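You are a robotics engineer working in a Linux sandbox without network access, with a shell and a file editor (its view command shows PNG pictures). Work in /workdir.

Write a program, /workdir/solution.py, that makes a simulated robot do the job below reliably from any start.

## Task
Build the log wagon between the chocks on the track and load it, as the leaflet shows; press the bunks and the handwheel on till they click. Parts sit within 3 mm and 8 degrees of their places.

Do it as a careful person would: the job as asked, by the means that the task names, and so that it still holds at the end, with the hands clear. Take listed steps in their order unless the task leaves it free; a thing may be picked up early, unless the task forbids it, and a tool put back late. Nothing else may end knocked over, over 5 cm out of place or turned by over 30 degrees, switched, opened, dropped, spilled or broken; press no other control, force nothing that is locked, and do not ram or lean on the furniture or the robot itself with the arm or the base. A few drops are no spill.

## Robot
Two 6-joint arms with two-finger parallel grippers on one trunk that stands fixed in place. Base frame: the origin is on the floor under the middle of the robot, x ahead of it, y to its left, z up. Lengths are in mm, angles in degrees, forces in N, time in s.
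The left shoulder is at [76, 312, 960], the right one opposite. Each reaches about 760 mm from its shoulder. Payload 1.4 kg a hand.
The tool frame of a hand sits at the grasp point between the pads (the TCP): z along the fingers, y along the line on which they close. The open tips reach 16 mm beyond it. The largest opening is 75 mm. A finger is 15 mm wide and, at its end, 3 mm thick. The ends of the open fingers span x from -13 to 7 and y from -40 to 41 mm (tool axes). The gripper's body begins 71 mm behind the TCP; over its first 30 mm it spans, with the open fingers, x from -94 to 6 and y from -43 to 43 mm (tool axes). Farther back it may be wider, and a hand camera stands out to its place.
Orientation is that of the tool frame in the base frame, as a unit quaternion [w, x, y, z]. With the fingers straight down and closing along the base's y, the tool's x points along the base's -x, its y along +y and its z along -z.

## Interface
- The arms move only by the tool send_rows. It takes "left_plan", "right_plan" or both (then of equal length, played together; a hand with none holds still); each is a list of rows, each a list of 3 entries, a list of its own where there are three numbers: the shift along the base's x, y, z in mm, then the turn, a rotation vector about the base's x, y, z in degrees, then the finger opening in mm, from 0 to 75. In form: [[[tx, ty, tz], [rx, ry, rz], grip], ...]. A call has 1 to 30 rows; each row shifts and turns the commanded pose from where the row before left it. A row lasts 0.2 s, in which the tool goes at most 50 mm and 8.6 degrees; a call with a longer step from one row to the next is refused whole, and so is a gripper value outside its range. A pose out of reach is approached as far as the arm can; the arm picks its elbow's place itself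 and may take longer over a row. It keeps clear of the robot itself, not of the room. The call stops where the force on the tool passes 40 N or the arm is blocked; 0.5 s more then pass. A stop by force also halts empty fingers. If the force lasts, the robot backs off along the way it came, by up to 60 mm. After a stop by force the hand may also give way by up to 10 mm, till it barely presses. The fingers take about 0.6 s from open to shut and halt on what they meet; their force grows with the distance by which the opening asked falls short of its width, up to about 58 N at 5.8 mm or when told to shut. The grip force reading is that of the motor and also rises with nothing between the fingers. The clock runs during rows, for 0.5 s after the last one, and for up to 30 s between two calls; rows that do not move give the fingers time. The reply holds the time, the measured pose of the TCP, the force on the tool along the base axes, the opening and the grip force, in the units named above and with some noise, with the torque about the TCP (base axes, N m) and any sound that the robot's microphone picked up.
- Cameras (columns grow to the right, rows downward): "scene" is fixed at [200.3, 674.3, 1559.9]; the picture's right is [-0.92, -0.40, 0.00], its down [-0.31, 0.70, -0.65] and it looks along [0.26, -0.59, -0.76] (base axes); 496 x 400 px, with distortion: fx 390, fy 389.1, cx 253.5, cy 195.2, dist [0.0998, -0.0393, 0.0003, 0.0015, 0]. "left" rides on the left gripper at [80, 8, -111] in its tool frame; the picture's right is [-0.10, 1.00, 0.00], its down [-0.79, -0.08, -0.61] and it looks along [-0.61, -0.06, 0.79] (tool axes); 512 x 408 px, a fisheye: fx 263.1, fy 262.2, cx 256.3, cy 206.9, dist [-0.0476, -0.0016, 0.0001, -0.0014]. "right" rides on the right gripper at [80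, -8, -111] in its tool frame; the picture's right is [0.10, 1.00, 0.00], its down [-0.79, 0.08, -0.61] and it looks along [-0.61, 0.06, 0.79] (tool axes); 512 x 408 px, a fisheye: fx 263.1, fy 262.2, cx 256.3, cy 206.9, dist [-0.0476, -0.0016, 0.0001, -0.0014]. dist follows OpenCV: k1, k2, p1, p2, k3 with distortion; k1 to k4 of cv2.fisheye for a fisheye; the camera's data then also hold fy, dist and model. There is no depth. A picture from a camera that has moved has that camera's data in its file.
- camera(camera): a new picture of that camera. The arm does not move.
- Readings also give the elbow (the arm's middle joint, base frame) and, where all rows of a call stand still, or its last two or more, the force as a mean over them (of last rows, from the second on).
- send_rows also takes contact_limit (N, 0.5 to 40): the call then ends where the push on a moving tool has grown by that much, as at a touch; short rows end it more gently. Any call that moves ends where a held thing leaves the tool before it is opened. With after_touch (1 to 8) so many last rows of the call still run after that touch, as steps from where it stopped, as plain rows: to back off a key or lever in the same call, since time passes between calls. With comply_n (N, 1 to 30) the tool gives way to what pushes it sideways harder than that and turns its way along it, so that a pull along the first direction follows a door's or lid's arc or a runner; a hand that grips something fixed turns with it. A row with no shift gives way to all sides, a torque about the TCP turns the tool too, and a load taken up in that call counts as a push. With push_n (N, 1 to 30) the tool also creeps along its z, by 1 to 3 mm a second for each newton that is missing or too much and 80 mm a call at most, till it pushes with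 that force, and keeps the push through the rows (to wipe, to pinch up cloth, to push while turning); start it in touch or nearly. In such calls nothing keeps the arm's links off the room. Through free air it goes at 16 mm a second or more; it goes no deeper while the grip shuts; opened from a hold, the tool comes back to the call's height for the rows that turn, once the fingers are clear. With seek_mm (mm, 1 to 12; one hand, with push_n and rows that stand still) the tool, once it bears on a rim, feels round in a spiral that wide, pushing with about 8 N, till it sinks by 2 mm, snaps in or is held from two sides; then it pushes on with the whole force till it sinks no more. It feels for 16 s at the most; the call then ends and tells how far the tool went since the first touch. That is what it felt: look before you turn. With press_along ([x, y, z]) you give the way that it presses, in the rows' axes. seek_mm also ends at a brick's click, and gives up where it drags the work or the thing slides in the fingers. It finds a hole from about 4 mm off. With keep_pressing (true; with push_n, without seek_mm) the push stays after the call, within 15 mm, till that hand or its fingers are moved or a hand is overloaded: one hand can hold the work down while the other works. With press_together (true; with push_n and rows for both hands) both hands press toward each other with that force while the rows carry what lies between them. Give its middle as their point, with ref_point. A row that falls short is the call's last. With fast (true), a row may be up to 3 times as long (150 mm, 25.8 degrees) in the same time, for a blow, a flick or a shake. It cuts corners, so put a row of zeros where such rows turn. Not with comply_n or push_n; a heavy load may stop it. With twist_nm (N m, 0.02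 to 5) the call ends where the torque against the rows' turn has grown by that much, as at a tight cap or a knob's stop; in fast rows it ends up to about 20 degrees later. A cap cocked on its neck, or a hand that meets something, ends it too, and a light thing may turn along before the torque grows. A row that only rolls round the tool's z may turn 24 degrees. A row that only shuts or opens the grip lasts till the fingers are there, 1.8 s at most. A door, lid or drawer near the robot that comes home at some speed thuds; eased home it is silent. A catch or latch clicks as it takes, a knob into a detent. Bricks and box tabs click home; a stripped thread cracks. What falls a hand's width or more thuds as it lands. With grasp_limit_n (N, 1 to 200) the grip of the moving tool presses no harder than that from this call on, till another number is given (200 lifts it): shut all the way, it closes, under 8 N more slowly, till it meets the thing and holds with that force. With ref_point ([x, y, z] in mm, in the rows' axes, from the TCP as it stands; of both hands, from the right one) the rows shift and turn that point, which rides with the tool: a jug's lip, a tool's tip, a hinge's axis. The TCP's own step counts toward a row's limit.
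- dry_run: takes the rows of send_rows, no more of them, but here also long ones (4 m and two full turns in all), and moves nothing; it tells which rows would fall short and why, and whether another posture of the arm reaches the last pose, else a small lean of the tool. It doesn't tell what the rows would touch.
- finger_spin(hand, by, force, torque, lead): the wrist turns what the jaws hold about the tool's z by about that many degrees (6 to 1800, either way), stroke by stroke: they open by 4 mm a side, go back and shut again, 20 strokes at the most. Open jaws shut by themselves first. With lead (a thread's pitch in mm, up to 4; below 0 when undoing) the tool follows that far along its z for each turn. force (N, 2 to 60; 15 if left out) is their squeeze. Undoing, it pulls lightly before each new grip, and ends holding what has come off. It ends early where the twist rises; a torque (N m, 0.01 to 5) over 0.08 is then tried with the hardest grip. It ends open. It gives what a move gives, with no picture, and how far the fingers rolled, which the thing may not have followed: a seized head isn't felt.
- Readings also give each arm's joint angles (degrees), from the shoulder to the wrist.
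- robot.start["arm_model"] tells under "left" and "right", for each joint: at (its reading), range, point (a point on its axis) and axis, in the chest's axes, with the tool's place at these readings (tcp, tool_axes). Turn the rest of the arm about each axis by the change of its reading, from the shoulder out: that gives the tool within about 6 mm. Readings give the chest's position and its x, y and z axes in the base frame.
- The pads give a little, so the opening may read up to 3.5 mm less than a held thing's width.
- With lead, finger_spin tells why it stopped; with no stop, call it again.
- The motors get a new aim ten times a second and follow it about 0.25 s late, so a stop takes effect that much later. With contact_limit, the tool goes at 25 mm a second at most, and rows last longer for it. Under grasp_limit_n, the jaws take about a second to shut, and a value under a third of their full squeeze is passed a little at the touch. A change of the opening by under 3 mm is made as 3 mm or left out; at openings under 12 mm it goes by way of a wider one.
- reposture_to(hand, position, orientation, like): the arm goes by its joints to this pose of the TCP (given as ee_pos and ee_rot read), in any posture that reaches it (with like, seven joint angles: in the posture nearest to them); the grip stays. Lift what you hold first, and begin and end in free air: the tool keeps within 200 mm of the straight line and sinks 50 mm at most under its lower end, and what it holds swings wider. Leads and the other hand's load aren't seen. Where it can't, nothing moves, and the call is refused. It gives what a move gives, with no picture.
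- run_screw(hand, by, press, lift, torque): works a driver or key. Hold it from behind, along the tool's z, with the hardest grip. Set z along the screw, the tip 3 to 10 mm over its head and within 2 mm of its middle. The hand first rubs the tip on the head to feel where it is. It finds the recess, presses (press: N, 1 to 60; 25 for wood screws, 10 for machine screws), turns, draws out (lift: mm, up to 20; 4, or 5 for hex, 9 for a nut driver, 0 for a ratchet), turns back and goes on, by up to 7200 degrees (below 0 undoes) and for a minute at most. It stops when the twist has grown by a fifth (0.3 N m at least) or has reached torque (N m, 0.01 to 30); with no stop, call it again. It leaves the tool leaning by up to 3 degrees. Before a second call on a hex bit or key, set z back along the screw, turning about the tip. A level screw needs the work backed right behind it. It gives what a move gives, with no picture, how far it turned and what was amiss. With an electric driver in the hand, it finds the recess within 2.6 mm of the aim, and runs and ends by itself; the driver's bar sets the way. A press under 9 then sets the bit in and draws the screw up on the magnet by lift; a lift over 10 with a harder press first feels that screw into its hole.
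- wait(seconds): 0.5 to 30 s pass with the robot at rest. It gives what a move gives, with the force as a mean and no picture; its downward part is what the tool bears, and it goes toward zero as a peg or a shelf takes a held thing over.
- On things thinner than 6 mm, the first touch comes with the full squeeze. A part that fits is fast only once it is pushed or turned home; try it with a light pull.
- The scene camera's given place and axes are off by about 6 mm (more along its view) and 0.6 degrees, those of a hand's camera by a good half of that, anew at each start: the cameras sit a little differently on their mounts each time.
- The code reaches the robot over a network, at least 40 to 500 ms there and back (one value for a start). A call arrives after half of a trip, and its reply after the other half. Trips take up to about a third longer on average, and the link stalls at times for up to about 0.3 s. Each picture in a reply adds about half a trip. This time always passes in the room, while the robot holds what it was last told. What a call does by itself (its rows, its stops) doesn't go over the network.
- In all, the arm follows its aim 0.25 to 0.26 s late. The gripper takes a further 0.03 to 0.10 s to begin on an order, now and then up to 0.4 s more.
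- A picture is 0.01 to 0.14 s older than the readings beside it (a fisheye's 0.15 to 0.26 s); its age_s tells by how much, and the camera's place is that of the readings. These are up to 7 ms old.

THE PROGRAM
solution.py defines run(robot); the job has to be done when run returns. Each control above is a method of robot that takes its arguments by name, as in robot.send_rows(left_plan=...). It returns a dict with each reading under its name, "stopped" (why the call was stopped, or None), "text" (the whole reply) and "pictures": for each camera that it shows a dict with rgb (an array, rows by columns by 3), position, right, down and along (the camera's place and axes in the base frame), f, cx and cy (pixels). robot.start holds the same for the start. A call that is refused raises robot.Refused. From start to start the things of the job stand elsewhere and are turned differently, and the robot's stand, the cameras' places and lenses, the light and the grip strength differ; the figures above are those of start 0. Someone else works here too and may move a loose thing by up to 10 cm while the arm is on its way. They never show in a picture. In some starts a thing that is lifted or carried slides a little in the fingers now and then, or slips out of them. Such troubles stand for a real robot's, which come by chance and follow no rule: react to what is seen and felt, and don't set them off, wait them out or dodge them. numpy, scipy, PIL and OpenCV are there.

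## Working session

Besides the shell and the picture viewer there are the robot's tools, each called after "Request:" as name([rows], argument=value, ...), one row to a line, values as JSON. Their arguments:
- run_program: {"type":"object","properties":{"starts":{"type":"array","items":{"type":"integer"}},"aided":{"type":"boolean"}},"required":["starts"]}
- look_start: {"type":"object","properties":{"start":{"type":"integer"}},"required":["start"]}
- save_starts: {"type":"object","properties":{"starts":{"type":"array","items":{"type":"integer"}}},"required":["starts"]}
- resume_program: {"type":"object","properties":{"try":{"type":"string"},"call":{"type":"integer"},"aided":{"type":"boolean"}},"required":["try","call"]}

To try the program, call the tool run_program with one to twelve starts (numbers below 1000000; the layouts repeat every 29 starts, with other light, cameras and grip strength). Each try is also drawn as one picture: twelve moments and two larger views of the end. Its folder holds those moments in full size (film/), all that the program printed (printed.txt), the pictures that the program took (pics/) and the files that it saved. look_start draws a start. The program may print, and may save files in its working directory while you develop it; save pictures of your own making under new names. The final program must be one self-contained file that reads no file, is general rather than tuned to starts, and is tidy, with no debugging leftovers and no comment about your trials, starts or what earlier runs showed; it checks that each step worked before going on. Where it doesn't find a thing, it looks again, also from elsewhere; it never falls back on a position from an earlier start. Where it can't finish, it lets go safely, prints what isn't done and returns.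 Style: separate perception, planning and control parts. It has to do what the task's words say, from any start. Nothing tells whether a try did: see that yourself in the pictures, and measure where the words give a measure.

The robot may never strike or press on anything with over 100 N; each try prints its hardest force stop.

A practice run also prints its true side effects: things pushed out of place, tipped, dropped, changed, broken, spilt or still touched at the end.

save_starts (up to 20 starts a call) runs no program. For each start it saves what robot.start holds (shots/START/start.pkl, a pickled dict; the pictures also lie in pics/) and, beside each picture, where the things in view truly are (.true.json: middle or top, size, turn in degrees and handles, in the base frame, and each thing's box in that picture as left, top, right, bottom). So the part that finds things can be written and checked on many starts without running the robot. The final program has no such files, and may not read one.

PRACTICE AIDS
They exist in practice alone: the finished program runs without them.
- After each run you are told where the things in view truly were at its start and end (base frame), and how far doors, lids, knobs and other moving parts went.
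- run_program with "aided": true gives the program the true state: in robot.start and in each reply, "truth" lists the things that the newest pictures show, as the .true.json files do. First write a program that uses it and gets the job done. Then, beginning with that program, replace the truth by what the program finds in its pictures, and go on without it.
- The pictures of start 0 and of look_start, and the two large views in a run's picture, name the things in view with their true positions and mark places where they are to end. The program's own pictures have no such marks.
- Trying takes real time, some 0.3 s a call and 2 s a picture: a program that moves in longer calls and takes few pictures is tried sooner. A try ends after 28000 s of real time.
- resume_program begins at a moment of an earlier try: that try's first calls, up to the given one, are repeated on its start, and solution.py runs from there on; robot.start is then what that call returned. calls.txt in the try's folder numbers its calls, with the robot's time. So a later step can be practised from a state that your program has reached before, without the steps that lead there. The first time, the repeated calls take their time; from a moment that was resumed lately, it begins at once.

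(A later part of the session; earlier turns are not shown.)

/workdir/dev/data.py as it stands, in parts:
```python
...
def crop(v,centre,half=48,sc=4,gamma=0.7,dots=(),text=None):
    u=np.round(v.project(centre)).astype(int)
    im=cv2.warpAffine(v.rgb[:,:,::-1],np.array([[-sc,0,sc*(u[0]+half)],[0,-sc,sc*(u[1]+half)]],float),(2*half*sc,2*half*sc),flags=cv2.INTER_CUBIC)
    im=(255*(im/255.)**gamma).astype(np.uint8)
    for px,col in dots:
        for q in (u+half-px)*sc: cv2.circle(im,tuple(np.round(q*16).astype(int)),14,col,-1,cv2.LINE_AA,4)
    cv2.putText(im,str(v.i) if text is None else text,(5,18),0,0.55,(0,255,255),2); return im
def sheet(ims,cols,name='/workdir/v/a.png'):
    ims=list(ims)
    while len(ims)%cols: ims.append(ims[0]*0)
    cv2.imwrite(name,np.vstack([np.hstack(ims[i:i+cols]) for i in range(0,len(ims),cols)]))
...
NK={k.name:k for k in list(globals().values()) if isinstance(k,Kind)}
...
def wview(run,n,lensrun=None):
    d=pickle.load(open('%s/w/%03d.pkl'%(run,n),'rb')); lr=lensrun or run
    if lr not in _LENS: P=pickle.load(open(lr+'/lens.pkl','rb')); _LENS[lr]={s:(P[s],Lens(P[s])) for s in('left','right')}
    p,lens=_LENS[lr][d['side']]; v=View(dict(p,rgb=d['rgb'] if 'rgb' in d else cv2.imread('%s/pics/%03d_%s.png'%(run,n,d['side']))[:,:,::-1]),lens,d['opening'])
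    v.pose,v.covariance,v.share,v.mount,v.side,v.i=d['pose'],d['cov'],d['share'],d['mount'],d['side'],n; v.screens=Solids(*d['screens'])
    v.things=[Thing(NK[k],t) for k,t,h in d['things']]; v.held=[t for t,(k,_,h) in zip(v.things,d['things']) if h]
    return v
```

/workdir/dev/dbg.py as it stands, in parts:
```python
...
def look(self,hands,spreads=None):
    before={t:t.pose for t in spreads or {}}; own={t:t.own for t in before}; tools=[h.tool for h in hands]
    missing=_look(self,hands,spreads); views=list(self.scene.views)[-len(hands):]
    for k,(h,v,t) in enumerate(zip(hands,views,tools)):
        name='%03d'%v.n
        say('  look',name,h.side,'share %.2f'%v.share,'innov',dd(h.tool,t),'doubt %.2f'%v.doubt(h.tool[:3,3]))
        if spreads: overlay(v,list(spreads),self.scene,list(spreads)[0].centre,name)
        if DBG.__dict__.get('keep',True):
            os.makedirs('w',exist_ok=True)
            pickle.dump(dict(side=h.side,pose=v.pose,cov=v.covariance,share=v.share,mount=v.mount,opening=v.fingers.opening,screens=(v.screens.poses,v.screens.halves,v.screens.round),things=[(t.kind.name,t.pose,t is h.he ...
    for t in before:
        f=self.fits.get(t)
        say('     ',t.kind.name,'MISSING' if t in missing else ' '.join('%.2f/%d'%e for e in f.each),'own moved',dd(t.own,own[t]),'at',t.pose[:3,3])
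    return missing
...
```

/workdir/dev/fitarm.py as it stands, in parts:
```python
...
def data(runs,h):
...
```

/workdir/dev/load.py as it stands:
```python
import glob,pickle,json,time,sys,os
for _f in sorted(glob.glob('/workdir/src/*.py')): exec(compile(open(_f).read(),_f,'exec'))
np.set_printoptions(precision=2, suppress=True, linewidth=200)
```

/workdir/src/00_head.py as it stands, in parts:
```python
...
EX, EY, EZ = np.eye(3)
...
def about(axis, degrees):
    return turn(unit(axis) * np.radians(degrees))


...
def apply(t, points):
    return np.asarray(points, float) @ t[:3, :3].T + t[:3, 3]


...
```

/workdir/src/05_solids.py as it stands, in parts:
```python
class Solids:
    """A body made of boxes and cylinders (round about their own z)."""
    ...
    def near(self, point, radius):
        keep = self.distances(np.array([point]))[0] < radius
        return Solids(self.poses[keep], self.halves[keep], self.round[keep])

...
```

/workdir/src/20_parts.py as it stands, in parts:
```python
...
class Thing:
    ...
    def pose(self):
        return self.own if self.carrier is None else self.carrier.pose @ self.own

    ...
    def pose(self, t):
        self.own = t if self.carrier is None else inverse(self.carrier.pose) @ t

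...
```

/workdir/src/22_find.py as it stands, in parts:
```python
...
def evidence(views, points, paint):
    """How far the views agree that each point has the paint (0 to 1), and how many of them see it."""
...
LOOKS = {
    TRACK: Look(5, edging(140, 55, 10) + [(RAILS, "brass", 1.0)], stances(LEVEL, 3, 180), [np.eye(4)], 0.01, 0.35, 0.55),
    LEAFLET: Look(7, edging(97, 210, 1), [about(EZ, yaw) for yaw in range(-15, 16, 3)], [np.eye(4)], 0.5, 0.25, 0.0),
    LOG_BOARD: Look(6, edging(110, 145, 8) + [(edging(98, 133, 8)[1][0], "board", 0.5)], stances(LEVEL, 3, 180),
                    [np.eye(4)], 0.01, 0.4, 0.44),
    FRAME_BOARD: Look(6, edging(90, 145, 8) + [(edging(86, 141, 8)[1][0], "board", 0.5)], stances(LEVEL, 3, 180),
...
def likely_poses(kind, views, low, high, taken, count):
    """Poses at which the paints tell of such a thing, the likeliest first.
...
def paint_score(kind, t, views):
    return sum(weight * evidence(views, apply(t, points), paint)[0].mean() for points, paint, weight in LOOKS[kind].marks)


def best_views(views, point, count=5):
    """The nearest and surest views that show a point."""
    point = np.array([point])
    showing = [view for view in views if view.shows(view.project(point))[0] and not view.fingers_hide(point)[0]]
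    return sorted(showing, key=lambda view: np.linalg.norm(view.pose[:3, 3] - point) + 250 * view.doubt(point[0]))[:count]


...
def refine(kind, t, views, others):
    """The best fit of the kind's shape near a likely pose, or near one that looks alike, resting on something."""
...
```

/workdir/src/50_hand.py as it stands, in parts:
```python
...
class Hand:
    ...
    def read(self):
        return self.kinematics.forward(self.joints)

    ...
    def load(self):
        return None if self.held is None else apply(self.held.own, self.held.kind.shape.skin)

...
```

Request:
run_program(starts=[13], aided=true)

```text
start 13: the program ran to its end; ended at 237 s after 79 calls; force stops 0; side effects: none; picture: runs/033_start13/film.png
truly, at the start (base frame, mm): wheelset middle [392.0, -69.0, 764.0], turned 51.0 degrees; wheelset middle [412.0, -172.0, 768.0], turned -90.0 degrees; wagon frame middle [500.0, 412.0, 785.0], turned -4.0 degrees; knuckle coupler middle [449.0, 292.0, 756.0], turned 177.0 degrees; knuckle coupler middle [582.0, 283.0, 756.0], turned -40.0 degrees; stake middle [372.0, 333.0, 783.0], turned -94.0 degrees; stake middle [408.0, 331.0, 783.0], turned -94.0 degrees; stake middle [445.0, 328.0, 783.0], turned -94.0 degrees; stake middle [482.0, 325.0, 783.0], turned -94.0 degrees; log middle [607.0, -186.0, 765.0], turned -90.0 degrees; log middle [551.0, -186.0, 765.0], turned -90.0 degrees; log middle [495.0, -186.0, 765.0], turned -90.0 degrees; log bunk middle [411.0, -226.0, 757.0], turned -90.0 degrees; log bunk middle [371.0, -300.0, 756.0], turned -164.0 degrees; brake handwheel middle [647.0, 331.0, 750.0], turned 100.0 degrees; wheel and log board middle [493.0, -186.0, 748.0], turned -90.0 degrees
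truly, at the end (base frame, mm): wheelset middle [392.0, -69.0, 764.0], turned 51.0 degrees; wheelset middle [412.0, -172.0, 768.0], turned -90.0 degrees; wagon frame middle [500.0, 412.0, 785.0], turned -4.0 degrees; knuckle coupler middle [449.0, 292.0, 756.0], turned 177.0 degrees; knuckle coupler middle [582.0, 283.0, 756.0], turned -40.0 degrees; stake middle [372.0, 333.0, 783.0], turned -94.0 degrees; stake middle [408.0, 331.0, 783.0], turned -94.0 degrees; stake middle [445.0, 328.0, 783.0], turned -94.0 degrees; stake middle [482.0, 325.0, 783.0], turned -94.0 degrees; log middle [607.0, -186.0, 765.0], turned -90.0 degrees; log middle [551.0, -186.0, 765.0], turned -90.0 degrees; log middle [495.0, -186.0, 765.0], turned -90.0 degrees; log bunk middle [411.0, -226.0, 757.0], turned -90.0 degrees; log bunk middle [371.0, -300.0, 756.0], turned -164.0 degrees; brake handwheel middle [647.0, 331.0, 750.0], turned 100.0 degrees; wheel and log board middle [493.0, -186.0, 748.0], turned -90.0 degrees
```

```bash
cd /workdir; cut -c1-200 runs/033_start13/log.txt
```

```text
[2 0s]   look 002 left share 0.98 innov [ 2.02  0.97  3.32  0.24 -0.58 -2.14] doubt 0.35
[4 0s]   look 004 left share 0.98 innov [ 0.02  0.15 -0.06  0.17 -0.06 -0.09] doubt 0.35
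[6 0s]   look 006 left share 0.96 innov [ 0.24 -0.64  0.31 -0.16 -0.32  0.31] doubt 0.34
[9 1s]   look 009 right share 0.93 innov [-0.06  1.75  3.32 -0.45 -1.19 -0.14] doubt 0.47
[11 1s]   look 011 right share 0.96 innov [ 0.27  0.14 -1.25 -0.08 -0.06  0.2 ] doubt 0.41
[13 1s]   look 013 right share 0.92 innov [ 0.13  1.11  1.22  0.07 -0.15 -0.13] doubt 0.46
[14 2s]      refine track [534.64 100.16 742.  ] s0.51 p0.86 up 1.00 5 1.0s
[14 3s]      refine track [534.87 156.   742.  ] s0.43 p0.50 up 1.00 5 1.0s
[14 5s]      refine track [534.78  43.95 742.  ] s0.41 p0.50 up 1.00 5 1.8s
[14 5s]      refine track [535.04 -24.25 742.  ] s0.29 p0.35 up 1.00 5 0.2s
[14 5s]      refine track [535.06 212.1  742.  ] s0.37 p0.38 up 1.00 5 0.2s
[14 5s] FIND track 1 6 views -> [array([534.64, 100.16, 742.  ])] 4
[14 6s]      refine leaflet [681.85  40.14 761.8 ] s0.92 p0.19 up 1.00 5 0.3s
[14 6s]      refine leaflet [690.66 113.27 757.72] s0.55 p0.08 up 1.00 4 0.1s
[14 6s]      refine leaflet [685.58 -43.57 757.06] s0.71 p0.07 up 1.00 4 0.1s
[14 6s] FIND leaflet 1 6 views -> [array([681.85,  40.14, 761.8 ])] 0
[16 6s]   look 016 left share 0.98 innov [ 0.42  1.1  -0.33  0.27  0.03 -0.03] doubt 0.34
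[19 6s]   look 019 right share 0.97 innov [ 0.63 -0.01 -0.64 -0.33 -0.28  0.18] doubt 0.39
[22 6s]   look 022 left share 0.96 innov [-0.43 -1.3   0.46 -0.35 -0.17  0.02] doubt 0.30
[24 6s]   look 024 left share 0.97 innov [ 0.79 -0.01  0.07 -0.08 -0.35  0.17] doubt 0.36
[26 7s]   look 026 left share 0.93 innov [ 1.02 -0.56  0.64 -0.02 -0.24 -0.12] doubt 0.36
[28 7s]   look 028 left share 0.95 innov [ 0.64 -0.22  0.51 -0.   -0.08  0.09] doubt 0.30
[30 7s]   look 030 left share 0.97 innov [ 0.15 -0.08 -0.1   0.07  0.07  0.02] doubt 0.35
[32 7s]   look 032 left share 0.97 innov [ 0.13  0.05  0.31 -0.1  -0.13 -0.07] doubt 0.37
[34 7s]   look 034 left share 0.97 innov [-0.    0.74 -0.07  0.09 -0.07 -0.  ] doubt 0.28
[36 7s]   look 036 left share 0.97 innov [-0.23  0.18 -1.31 -0.19  0.03  0.1 ] doubt 0.33
[38 7s]   look 038 left share 0.97 innov [-0.31 -0.51 -0.12  0.25 -0.18  0.  ] doubt 0.35
[38 8s]      refine frame board [496.72 372.63 742.  ] s0.55 p0.59 up 1.00 5 0.3s
[38 8s]      refine frame board [446.06 431.39 742.  ] s0.26 p0.37 up 1.00 4 0.3s
[38 9s]      refine frame board [431.56 377.4  742.  ] s0.35 p0.31 up 1.00 5 0.5s
[38 9s] FIND frame board 1 9 views -> [array([496.72, 372.63, 742.  ])] 4
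[38 13s]      refine frame [499.51 412.16 785.21] s0.78 p1.00 up 1.00 5 2.7s
[38 20s]      refine frame [499.55 412.1  785.28] s0.76 p0.75 up 1.00 5 7.2s
[38 27s]      refine frame [499.51 412.16 785.21] s0.78 p1.00 up 1.00 5 7.0s
[38 28s] FIND frame 1 9 views -> [array([499.51, 412.16, 785.21])] 2
[38 29s]      refine stake [371.67 333.31 781.93] s0.83 p0.54 up 1.00 4 0.4s
[38 29s]      refine stake [408.55 330.6  782.13] s0.81 p0.50 up 1.00 4 0.4s
[38 30s]      refine stake [445.25 327.75 782.5 ] s0.82 p0.39 up 1.00 5 0.5s
[38 30s]      refine stake [482.05 325.04 783.63] s0.79 p0.43 up 1.00 5 0.5s
[38 30s] FIND stake 4 9 views -> [array([371.67, 333.31, 781.93]), array([408.55, 330.6 , 782.13]), array([445.25, 327.75, 782.5 ]), array([482.05, 325.04, 783.63])] 0
[38 32s]      refine coupler [449.64 292.28 755.57] s0.73 p0.48 up 1.00 4 1.2s
[38 34s]      refine coupler [581.04 283.37 755.75] s0.69 p0.43 up 1.00 5 2.0s
[38 36s]      refine coupler [581.04 283.37 755.75] s0.69 p0.43 up 1.00 5 2.0s
[38 38s]      refine coupler [585.28 280.6  753.98] s0.37 p0.44 up 0.97 5 2.0s
[38 40s] FIND coupler 2 9 views -> [array([449.64, 292.28, 755.57]), array([581.04, 283.37, 755.75])] 4
[38 42s]      refine handwheel [644.71 328.88 751.79] s0.54 p0.31 up 0.50 5 1.3s
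[38 42s]      refine handwheel [647.37 332.63 745.9 ] s0.29 p0.24 up 0.57 5 0.7s
[38 44s]      refine handwheel [646.24 331.12 750.14] s0.55 p0.33 up 0.52 5 0.9s
[38 45s] FIND handwheel 1 9 views -> [array([646.24, 331.12, 750.14])] 3
[41 45s]   look 041 right share 0.92 innov [ 0.28  1.23  0.45  0.03 -0.01 -0.13] doubt 0.43
[43 45s]   look 043 right share 0.94 innov [ 0.11  0.55  0.05  0.7  -0.09 -0.08] doubt 0.42
[45 45s]   look 045 right share 0.88 innov [ 0.95 -0.95 -0.86 -0.16 -0.14  0.02] doubt 0.61
[47 45s]   look 047 right share 0.95 innov [ 0.75 -1.26 -0.22 -0.02 -0.13 -0.04] doubt 0.34
[49 45s]   look 049 right share 0.95 innov [-0.11 -1.61  2.02  0.24 -0.2  -0.14] doubt 0.52
[51 45s]   look 051 right share 0.95 innov [ 0.37  0.48  1.17  0.17  0.12 -0.02] doubt 0.39
[53 45s]   look 053 right share 0.97 innov [-0.64  0.62  0.93  0.09 -0.15  0.13] doubt 0.34
[55 46s]   look 055 right share 0.93 innov [ 0.28 -0.81 -0.16 -0.18 -0.12 -0.17] doubt 0.39
[55 46s]      refine log board [ 493.33 -185.44  742.  ] s0.57 p0.63 up 1.00 5 0.2s
[55 47s]      refine log board [ 564.12 -185.76  742.  ] s0.41 p0.37 up 1.00 5 0.2s
[55 47s]      refine log board [ 399.63 -185.16  742.  ] s0.41 p0.28 up 1.00 4 0.0s
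[55 47s] FIND log board 1 8 views -> [array([ 493.33, -185.44,  742.  ])] 4
[55 48s]      refine log [ 551.2  -186.02  764.88] s0.69 p0.55 up 1.00 5 0.7s
[55 49s]      refine log [ 495.34 -185.73  764.73] s0.60 p0.57 up 0.99 5 0.7s
[55 49s]      refine log [ 606.95 -186.57  765.09] s0.61 p0.56 up 0.99 5 0.4s
[55 50s]      refine log [ 495.34 -185.75  764.72] s0.60 p0.57 up 0.99 5 0.7s
[55 51s]      refine log [ 551.14 -186.    765.27] s0.64 p0.56 up 0.99 5 0.7s
[55 52s]      refine log [ 606.97 -186.58  765.08] s0.61 p0.55 up 1.00 5 1.1s
[55 53s]      refine log [ 495.33 -186.04  764.95] s0.58 p0.54 up 0.99 5 1.0s
[55 54s]      refine log [ 551.13 -186.07  765.13] s0.69 p0.58 up 1.00 5 1.1s
[55 54s] FIND log 3 8 views -> [array([ 551.13, -186.07,  765.13]), array([ 606.95, -186.57,  765.09]), array([ 495.34, -185.75,  764.72])] 1
[55 56s]      refine bunk [ 370.81 -299.05  756.13] s0.73 p0.69 up 0.99 3 1.0s
[55 56s]      refine bunk [ 410.99 -225.21  756.93] s0.66 p0.59 up 1.00 3 0.6s
[55 58s]      refine bunk [ 370.76 -299.02  756.29] s0.74 p0.69 up -0.99 3 1.3s
[55 59s]      refine bunk [ 410.99 -225.22  756.92] s0.66 p0.59 up 1.00 3 1.5s
[55 61s]      refine bunk [ 410.99 -225.22  756.92] s0.66 p0.59 up 1.00 3 1.5s
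[55 62s]      refine bunk [ 370.81 -299.04  756.15] s0.73 p0.64 up 0.99 3 1.0s
[55 62s] FIND bunk 2 8 views -> [array([ 370.76, -299.02,  756.29]), array([ 410.99, -225.21,  756.93])] 1
[55 67s]      refine wheelset [ 411.75 -171.28  768.41] s0.48 p0.94 up 0.97 4 0.8s
[55 68s]      refine wheelset [511.78 -16.84 760.19] s0.33 p0.53 up 0.98 4 1.7s
[55 69s]      refine wheelset [515.06 -36.67 756.87] s0.23 p0.57 up 1.00 5 0.7s
[55 70s]      refine wheelset [ 667.86 -130.85  750.98] s0.19 p0.40 up 0.97 5 0.7s
[55 70s]      refine wheelset [492.2  -24.1  787.01] s0.22 p0.25 up 0.37 3 0.1s
[55 71s]      refine wheelset [551.73 -38.21 757.75] s0.19 p0.61 up 0.99 5 0.8s
[55 71s] FIND wheelset 2 8 views -> [array([ 411.75, -171.28,  768.41])] 6
[57 71s]   look 057 right share 0.94 innov [-0.2   0.6  -1.27 -0.01  0.04  0.33] doubt 0.32
[59 71s]   look 059 right share 0.96 innov [ 1.26 -1.09  0.53 -0.05  0.01 -0.01] doubt 0.30
[61 71s]   look 061 right share 0.93 innov [ 0.28 -0.44 -0.44 -0.11 -0.18  0.03] doubt 0.33
[63 72s]   look 063 right share 0.97 innov [ 0.62 -0.05  0.93  0.04  0.03  0.12] doubt 0.33
[63 79s]      refine wheelset [514.04 -16.89 760.6 ] s0.21 p0.48 up 1.00 5 1.7s
[63 81s]      refine wheelset [551.14 -15.55 757.84] s0.21 p0.60 up 0.90 5 2.6s
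[63 82s] FIND wheelset 1 12 views -> [] 5
[65 83s]   look 065 right share 0.97 innov [ 0.44 -1.19 -1.13 -0.17 -0.08  0.08] doubt 0.28
[67 83s]   look 067 right share 0.90 innov [ 0.13 -1.12 -0.9  -0.33 -0.21 -0.08] doubt 0.34
[69 83s]   look 069 right share 0.96 innov [ 0.83 -1.28  0.41  0.01 -0.12  0.12] doubt 0.28
[71 83s]   look 071 right share 0.90 innov [ 0.42 -0.6  -0.41 -0.17 -0.22 -0.13] doubt 0.38
[73 83s]   look 073 right share 0.92 innov [ 0.47  1.15  0.46  0.21 -0.01 -0.08] doubt 0.36
[75 83s]   look 075 right share 0.93 innov [ 0.02 -0.79 -0.73 -0.34 -0.17  0.14] doubt 0.51
[77 84s]   look 077 right share 0.93 innov [ 0.47 -1.09  0.59  0.34 -0.22 -0.3 ] doubt 0.43
[79 84s]   look 079 right share 0.96 innov [-1.12  2.5   0.35  0.03  0.06  0.21] doubt 0.31
[79 90s]      refine wheelset [684.74  -1.08 773.34] s0.19 p0.13 up 0.73 5 0.1s
[79 90s] FIND wheelset 1 16 views -> [] 5
[79 90s] THING track [535.2  100.7  741.64] yaw -90 [0. 0. 1.]
[79 90s] THING leaflet [681.96  40.44 761.9 ] yaw -2 [-0.04  0.    1.  ]
[79 90s] THING frame board [496.72 372.63 742.  ] yaw -94 [-0. -0.  1.]
[79 90s] THING frame [499.51 412.16 785.21] yaw -4 [-0. -0.  1.]
[79 90s] THING stake [371.67 333.31 781.93] yaw -82 [0. 0. 1.]
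[79 90s] THING stake [408.55 330.6  782.13] yaw -94 [0. 0. 1.]
[79 90s] THING stake [445.25 327.75 782.5 ] yaw -82 [-0.  0.  1.]
[79 90s] THING stake [482.05 325.04 783.63] yaw -94 [0. 0. 1.]
[79 90s] THING coupler [449.64 292.28 755.57] yaw 177 [0.   0.01 1.  ]
[79 90s] THING coupler [581.04 283.37 755.75] yaw -39 [-0.01  0.    1.  ]
[79 90s] THING handwheel [646.24 331.12 750.14] yaw -1 [-0.86 -0.    0.52]
[79 90s] THING log board [ 493.26 -185.5   741.74] yaw 90 [-0. -0.  1.]
[79 90s] THING log [ 551.13 -186.07  765.13] yaw 90 [-0. -0.  1.]
[79 90s] THING log [ 606.95 -186.57  765.09] yaw 90 [-0.01 -0.14  0.99]
[79 90s] THING log [ 495.34 -185.75  764.72] yaw 90 [-0.   -0.14  0.99]
[79 90s] THING bunk [ 370.76 -299.02  756.29] yaw -164 [-0.06  0.16 -0.99]
[79 90s] THING bunk [ 410.99 -225.21  756.93] yaw 89 [ 0. -0.  1.]
[79 90s] THING wheelset [ 411.75 -171.28  768.41] yaw 90 [-0.23  0.01  0.97]
[79 90s] == checkpoint survey call 79
```

```bash
cd /workdir; cat >> dev/data.py <<'E'
def load_find(path):
    d=pickle.load(open(path,'rb')); run=os.path.dirname(os.path.dirname(path))
    return d,NK[d['kind']],[wview(run,n) for n in d['views']],Solids(*d['others'])
E
cat > /tmp/t4.py <<'E'
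exec(open('/workdir/dev/data.py').read())
d,kind,V,others=load_find('runs/033_start13/f/055_wheelset.pkl')
c=np.array([392,-69,764.]); near=best_views(V,c,8); ims=[]
for v in near[:4]:
    ims.append(crop(v,c,half=60,sc=3)); evidence([v],np.array([c]),'mat')
for paint in('steel','mat','board'):
  for v in near[:4]:
    v2=copy.copy(v); v2.rgb=np.dstack([v.paints[paint]]*3); ims.append(crop(v2,c,half=60,sc=3,gamma=1,text=paint))
sheet(ims,4)
E
rm -f v/a.png; python /tmp/t4.py
```

```text
[ WARN:0@0.522] global loadsave.cpp:275 findDecoder imread_('runs/033_start13/pics/041_right.png'): can't open/read file: check file path/integrity
Traceback (most recent call last):
  File "/tmp/t4.py", line 2, in <module>
    d,kind,V,others=load_find('runs/033_start13/f/055_wheelset.pkl')
                    ~~~~~~~~~^^^^^^^^^^^^^^^^^^^^^^^^^^^^^^^^^^^^^^^
  File "<string>", line 46, in load_find
  File "<string>", line 40, in wview
TypeError: 'NoneType' object is not subscriptable
```

View /workdir/v/a.png

```text
The path /workdir/v/a.png does not exist. Please provide a valid path.
```

```bash
cd /workdir; ls runs/033_start13/pics | grep png | tr '\n' ' '; head -20 runs/033_start13/calls.txt; ls runs/033_start13/w | tr '\n' ' '
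```

```text
000_left.png 000_right.png 000_scene.png 002_left.png 005_left.png 007_left.png 011_right.png 013_right.png 016_right.png 020_left.png 024_right.png 028_left.png 031_left.png 034_left.png 036_left.png 039_left.png 042_left.png 044_left.png 047_left.png 049_left.png 053_right.png 056_right.png 058_right.png 061_right.png 063_right.png 066_right.png 068_right.png 071_right.png 074_right.png 076_right.png 079_right.png 081_right.png 084_right.png 086_right.png 089_right.png 091_right.png 093_right.png 096_right.png 098_right.png 100_right.png 1 3.9 s send_rows
2 4.1 s camera
3 6.1 s send_rows
4 6.3 s camera
5 9.1 s send_rows
6 9.3 s camera
7 11.9 s send_rows
8 13.8 s send_rows
9 14.0 s camera
10 16.0 s send_rows
11 16.2 s camera
12 19.2 s send_rows
13 19.4 s camera
14 22.2 s send_rows
15 31.3 s send_rows
16 31.4 s camera
17 35.4 s send_rows
18 41.8 s send_rows
19 41.9 s camera
20 48.4 s send_rows
002.pkl 004.pkl 006.pkl 009.pkl 011.pkl 013.pkl 016.pkl 019.pkl 022.pkl 024.pkl 026.pkl 028.pkl 030.pkl 032.pkl 034.pkl 036.pkl 038.pkl 041.pkl 043.pkl 045.pkl 047.pkl 049.pkl 051.pkl 053.pkl 055.pkl 057.pkl 059.pkl 061.pkl 063.pkl 065.pkl 067.pkl 069.pkl 071.pkl 073.pkl 075.pkl 077.pkl 079.pkl 
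```

```bash
cd /workdir; sed -i "s/pickle.dump(dict(side=h.side/pickle.dump(dict(rgb=v.rgb,side=h.side/" dev/dbg.py; python - <<'P'
import glob,pickle,cv2
W=sorted(glob.glob('runs/033_start13/w/*.pkl')); P=sorted(glob.glob('runs/033_start13/pics/*.png'))[3:]
print(len(W),len(P))
for w,p in zip(W,P):
    d=pickle.load(open(w,'rb')); d['rgb']=cv2.imread(p)[:,:,::-1].copy(); pickle.dump(d,open(w,'wb'))
P
rm -f v/a.png; python /tmp/t4.py
```

```text
37 37
```

View /workdir/v/a.png

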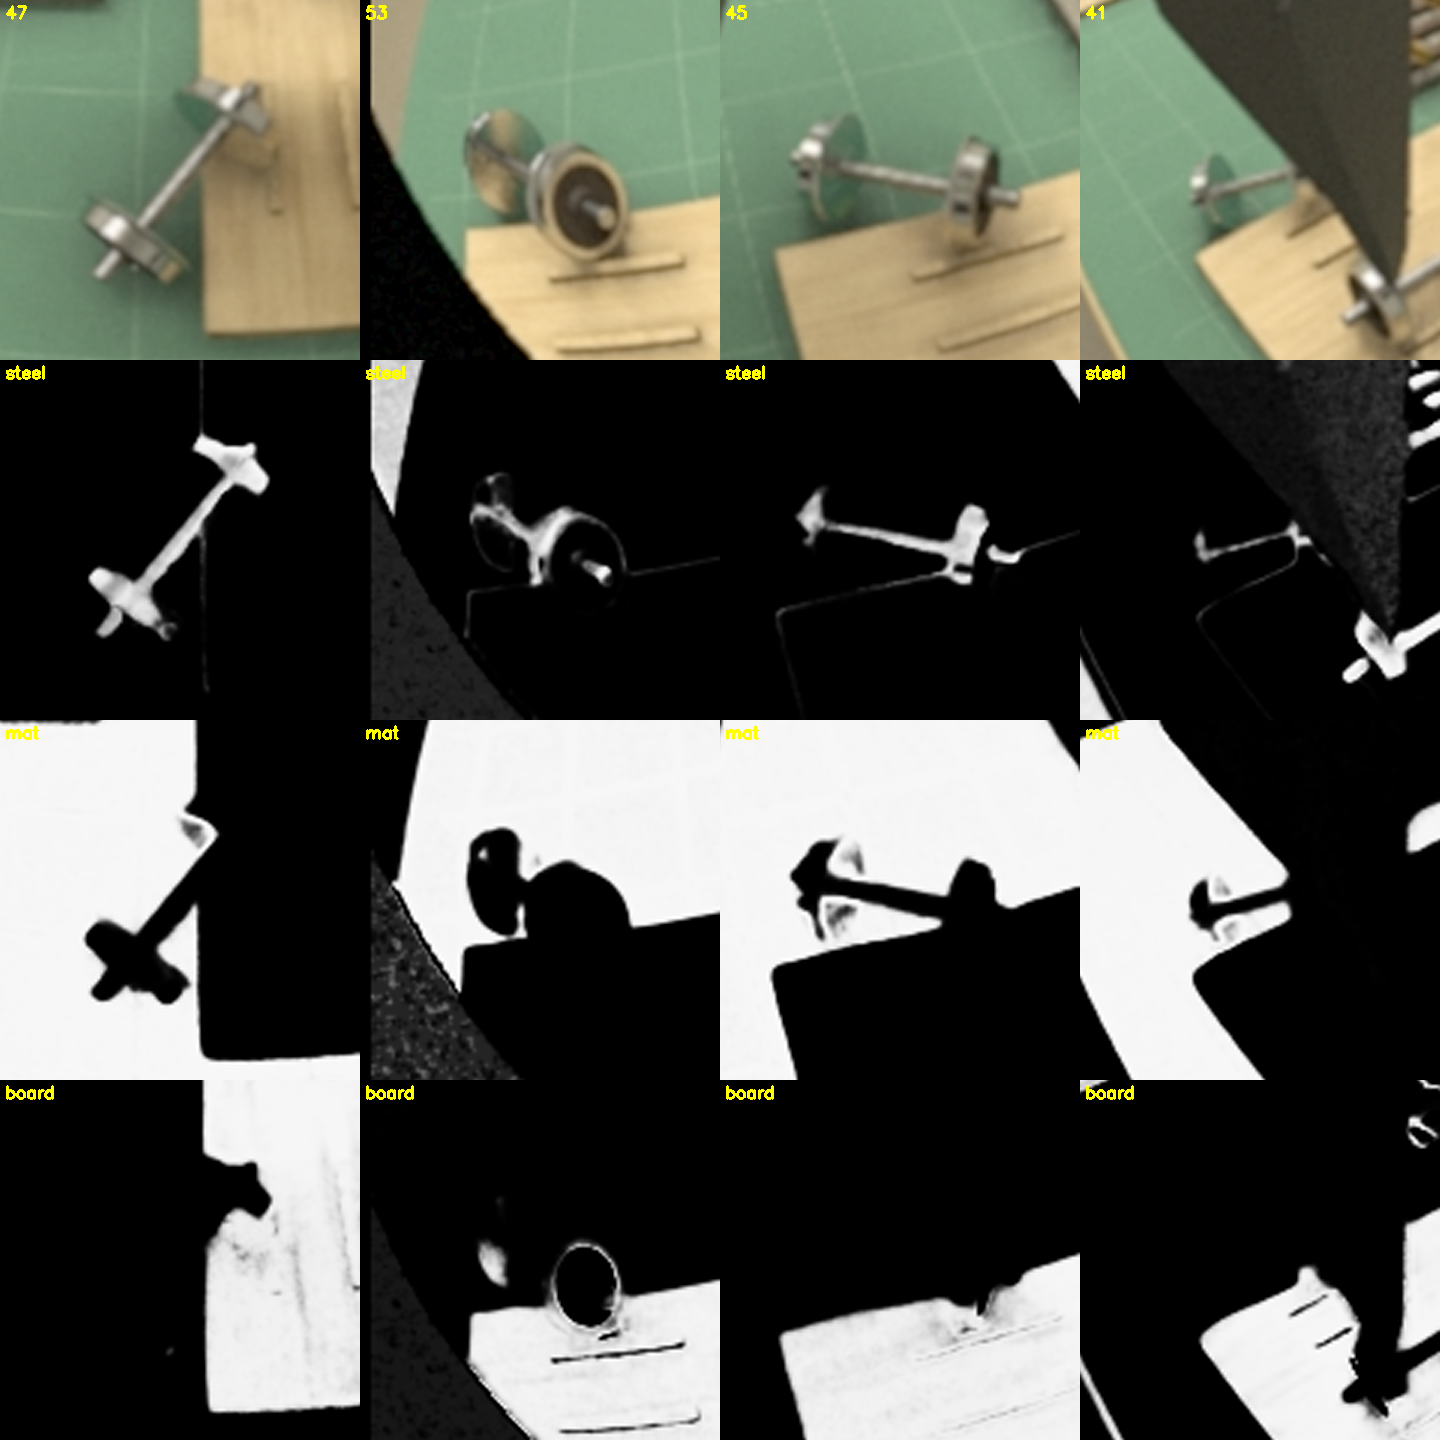

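```bash
cd /workdir; cat > /tmp/t4.py <<'E'
exec(open('/workdir/dev/data.py').read())
d,kind,V,others=load_find('runs/033_start13/f/055_wheelset.pkl')
c=np.array([392,-69,764.]); near=best_views(V,c,5)
C=likely_poses(kind,V,np.array(d['low'],float),np.array(d['high'],float),others,12)
for t in C:
    f=refine(kind,t,best_views(V,t[:3,3]),others); print(t[:3,3],t[:3,1],'%.2f'%paint_score(kind,t,V),'->',f.pose[:3,3],f.pose[:3,1],'%.2f %.2f'%(f.support,paint_score(kind,f.pose,V)))
for s in(-11,11):
    t=pose(c,about(EZ,51)@about(EX,s)); f=refine(kind,t,near,others); print(paint_score(kind,t,V),f.pose[:3,3],f.pose[:3,1],f.support,paint_score(kind,f.pose,V),[evidence(V,apply(f.pose,m[0]),m[1])[0] for m in LOOKS[kind].marks])
E
python /tmp/t4.py
```

```text
[ 412.42 -169.53  768.78] [-1.  0.  0.] 0.93 -> [ 411.75 -171.28  768.41] [-1.    0.    0.01] 0.48 0.94
[512.42 -12.03 758.78] [-1.  0.  0.] 0.58 -> [511.78 -16.84 760.19] [-1.    0.04 -0.03] 0.33 0.58
[514.92 -39.53 758.78] [-1.  0.  0.] 0.48 -> [515.06 -36.67 756.87] [-0.99  0.06 -0.08] 0.23 0.51
[ 682.42 -172.03  778.78] [ 0.57 -0.42  0.71] 0.20 -> [ 682.76 -172.56  777.73] [ 0.51 -0.47  0.72] 0.12 0.25
[ 664.92 -129.53  758.78] [0. 1. 0.] 0.14 -> [ 667.86 -130.85  750.98] [-0.04  1.    0.07] 0.19 0.40
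[489.92 -24.53 788.78] [-0.   -0.37  0.93] 0.33 -> [492.2  -24.1  787.01] [-0.01 -0.37  0.93] 0.22 0.21
[554.92 -39.53 758.78] [-1.  0.  0.] 0.40 -> [551.73 -38.21 757.75] [-0.99 -0.02  0.1 ] 0.19 0.57
[552.42 -12.03 758.78] [-1.  0.  0.] 0.44 -> [550.94 -12.48 757.49] [-0.98 -0.12  0.13] 0.26 0.62
[392.42 -69.53 763.78] [ 0.75 -0.63  0.21] 0.62 -> [391.65 -69.31 764.15] [ 0.78 -0.6   0.21] 0.56 0.66
[489.92  -9.53 791.28] [0.   0.09 1.  ] 0.33 -> [495.38  -7.37 789.38] [-0.05  0.07  1.  ] 0.27 0.22
[ 679.92 -157.03  776.28] [ 0.42 -0.57  0.71] 0.27 -> [ 677.42 -158.29  776.58] [ 0.32 -0.53  0.78] 0.16 0.21
[537.42 -39.53 758.78] [-1.  0.  0.] 0.41 -> [534.8  -36.64 756.87] [-1.    0.   -0.01] 0.27 0.35
0.6188187 [391.68 -69.29 764.12] [-0.78  0.6  -0.21] 0.5474794178800003 0.6580905 [array([0.84, 0.66, 0.5 , 0.6 , 0.63, 0.59, 0.58, 0.64, 0.46], dtype=float32), array([0.81, 0.74, 0.84, 0.6 , 0.36, 0.3 ], dtype=float32), array([0.09, 0.02, 0.  , 0.06, 0.25, 0.  ], dtype=float32), array([0.01, 0.07, 0.07, 0.  , 0.04], dtype=float32)]
0.1850013 [391.49 -69.91 763.74] [-0.77  0.63  0.09] 0.28386245131066157 0.25389102 [array([0.19, 0.19, 0.16, 0.34, 0.68, 0.53, 0.33, 0.31, 0.01], dtype=float32), array([0.32, 0.33, 0.17, 0.26, 0.01, 0.  ], dtype=float32), array([0.11, 0.  , 0.02, 0.  , 0.28, 0.  ], dtype=float32), array([0.  , 0.03, 0.  , 0.  , 0.05], dtype=float32)]
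```

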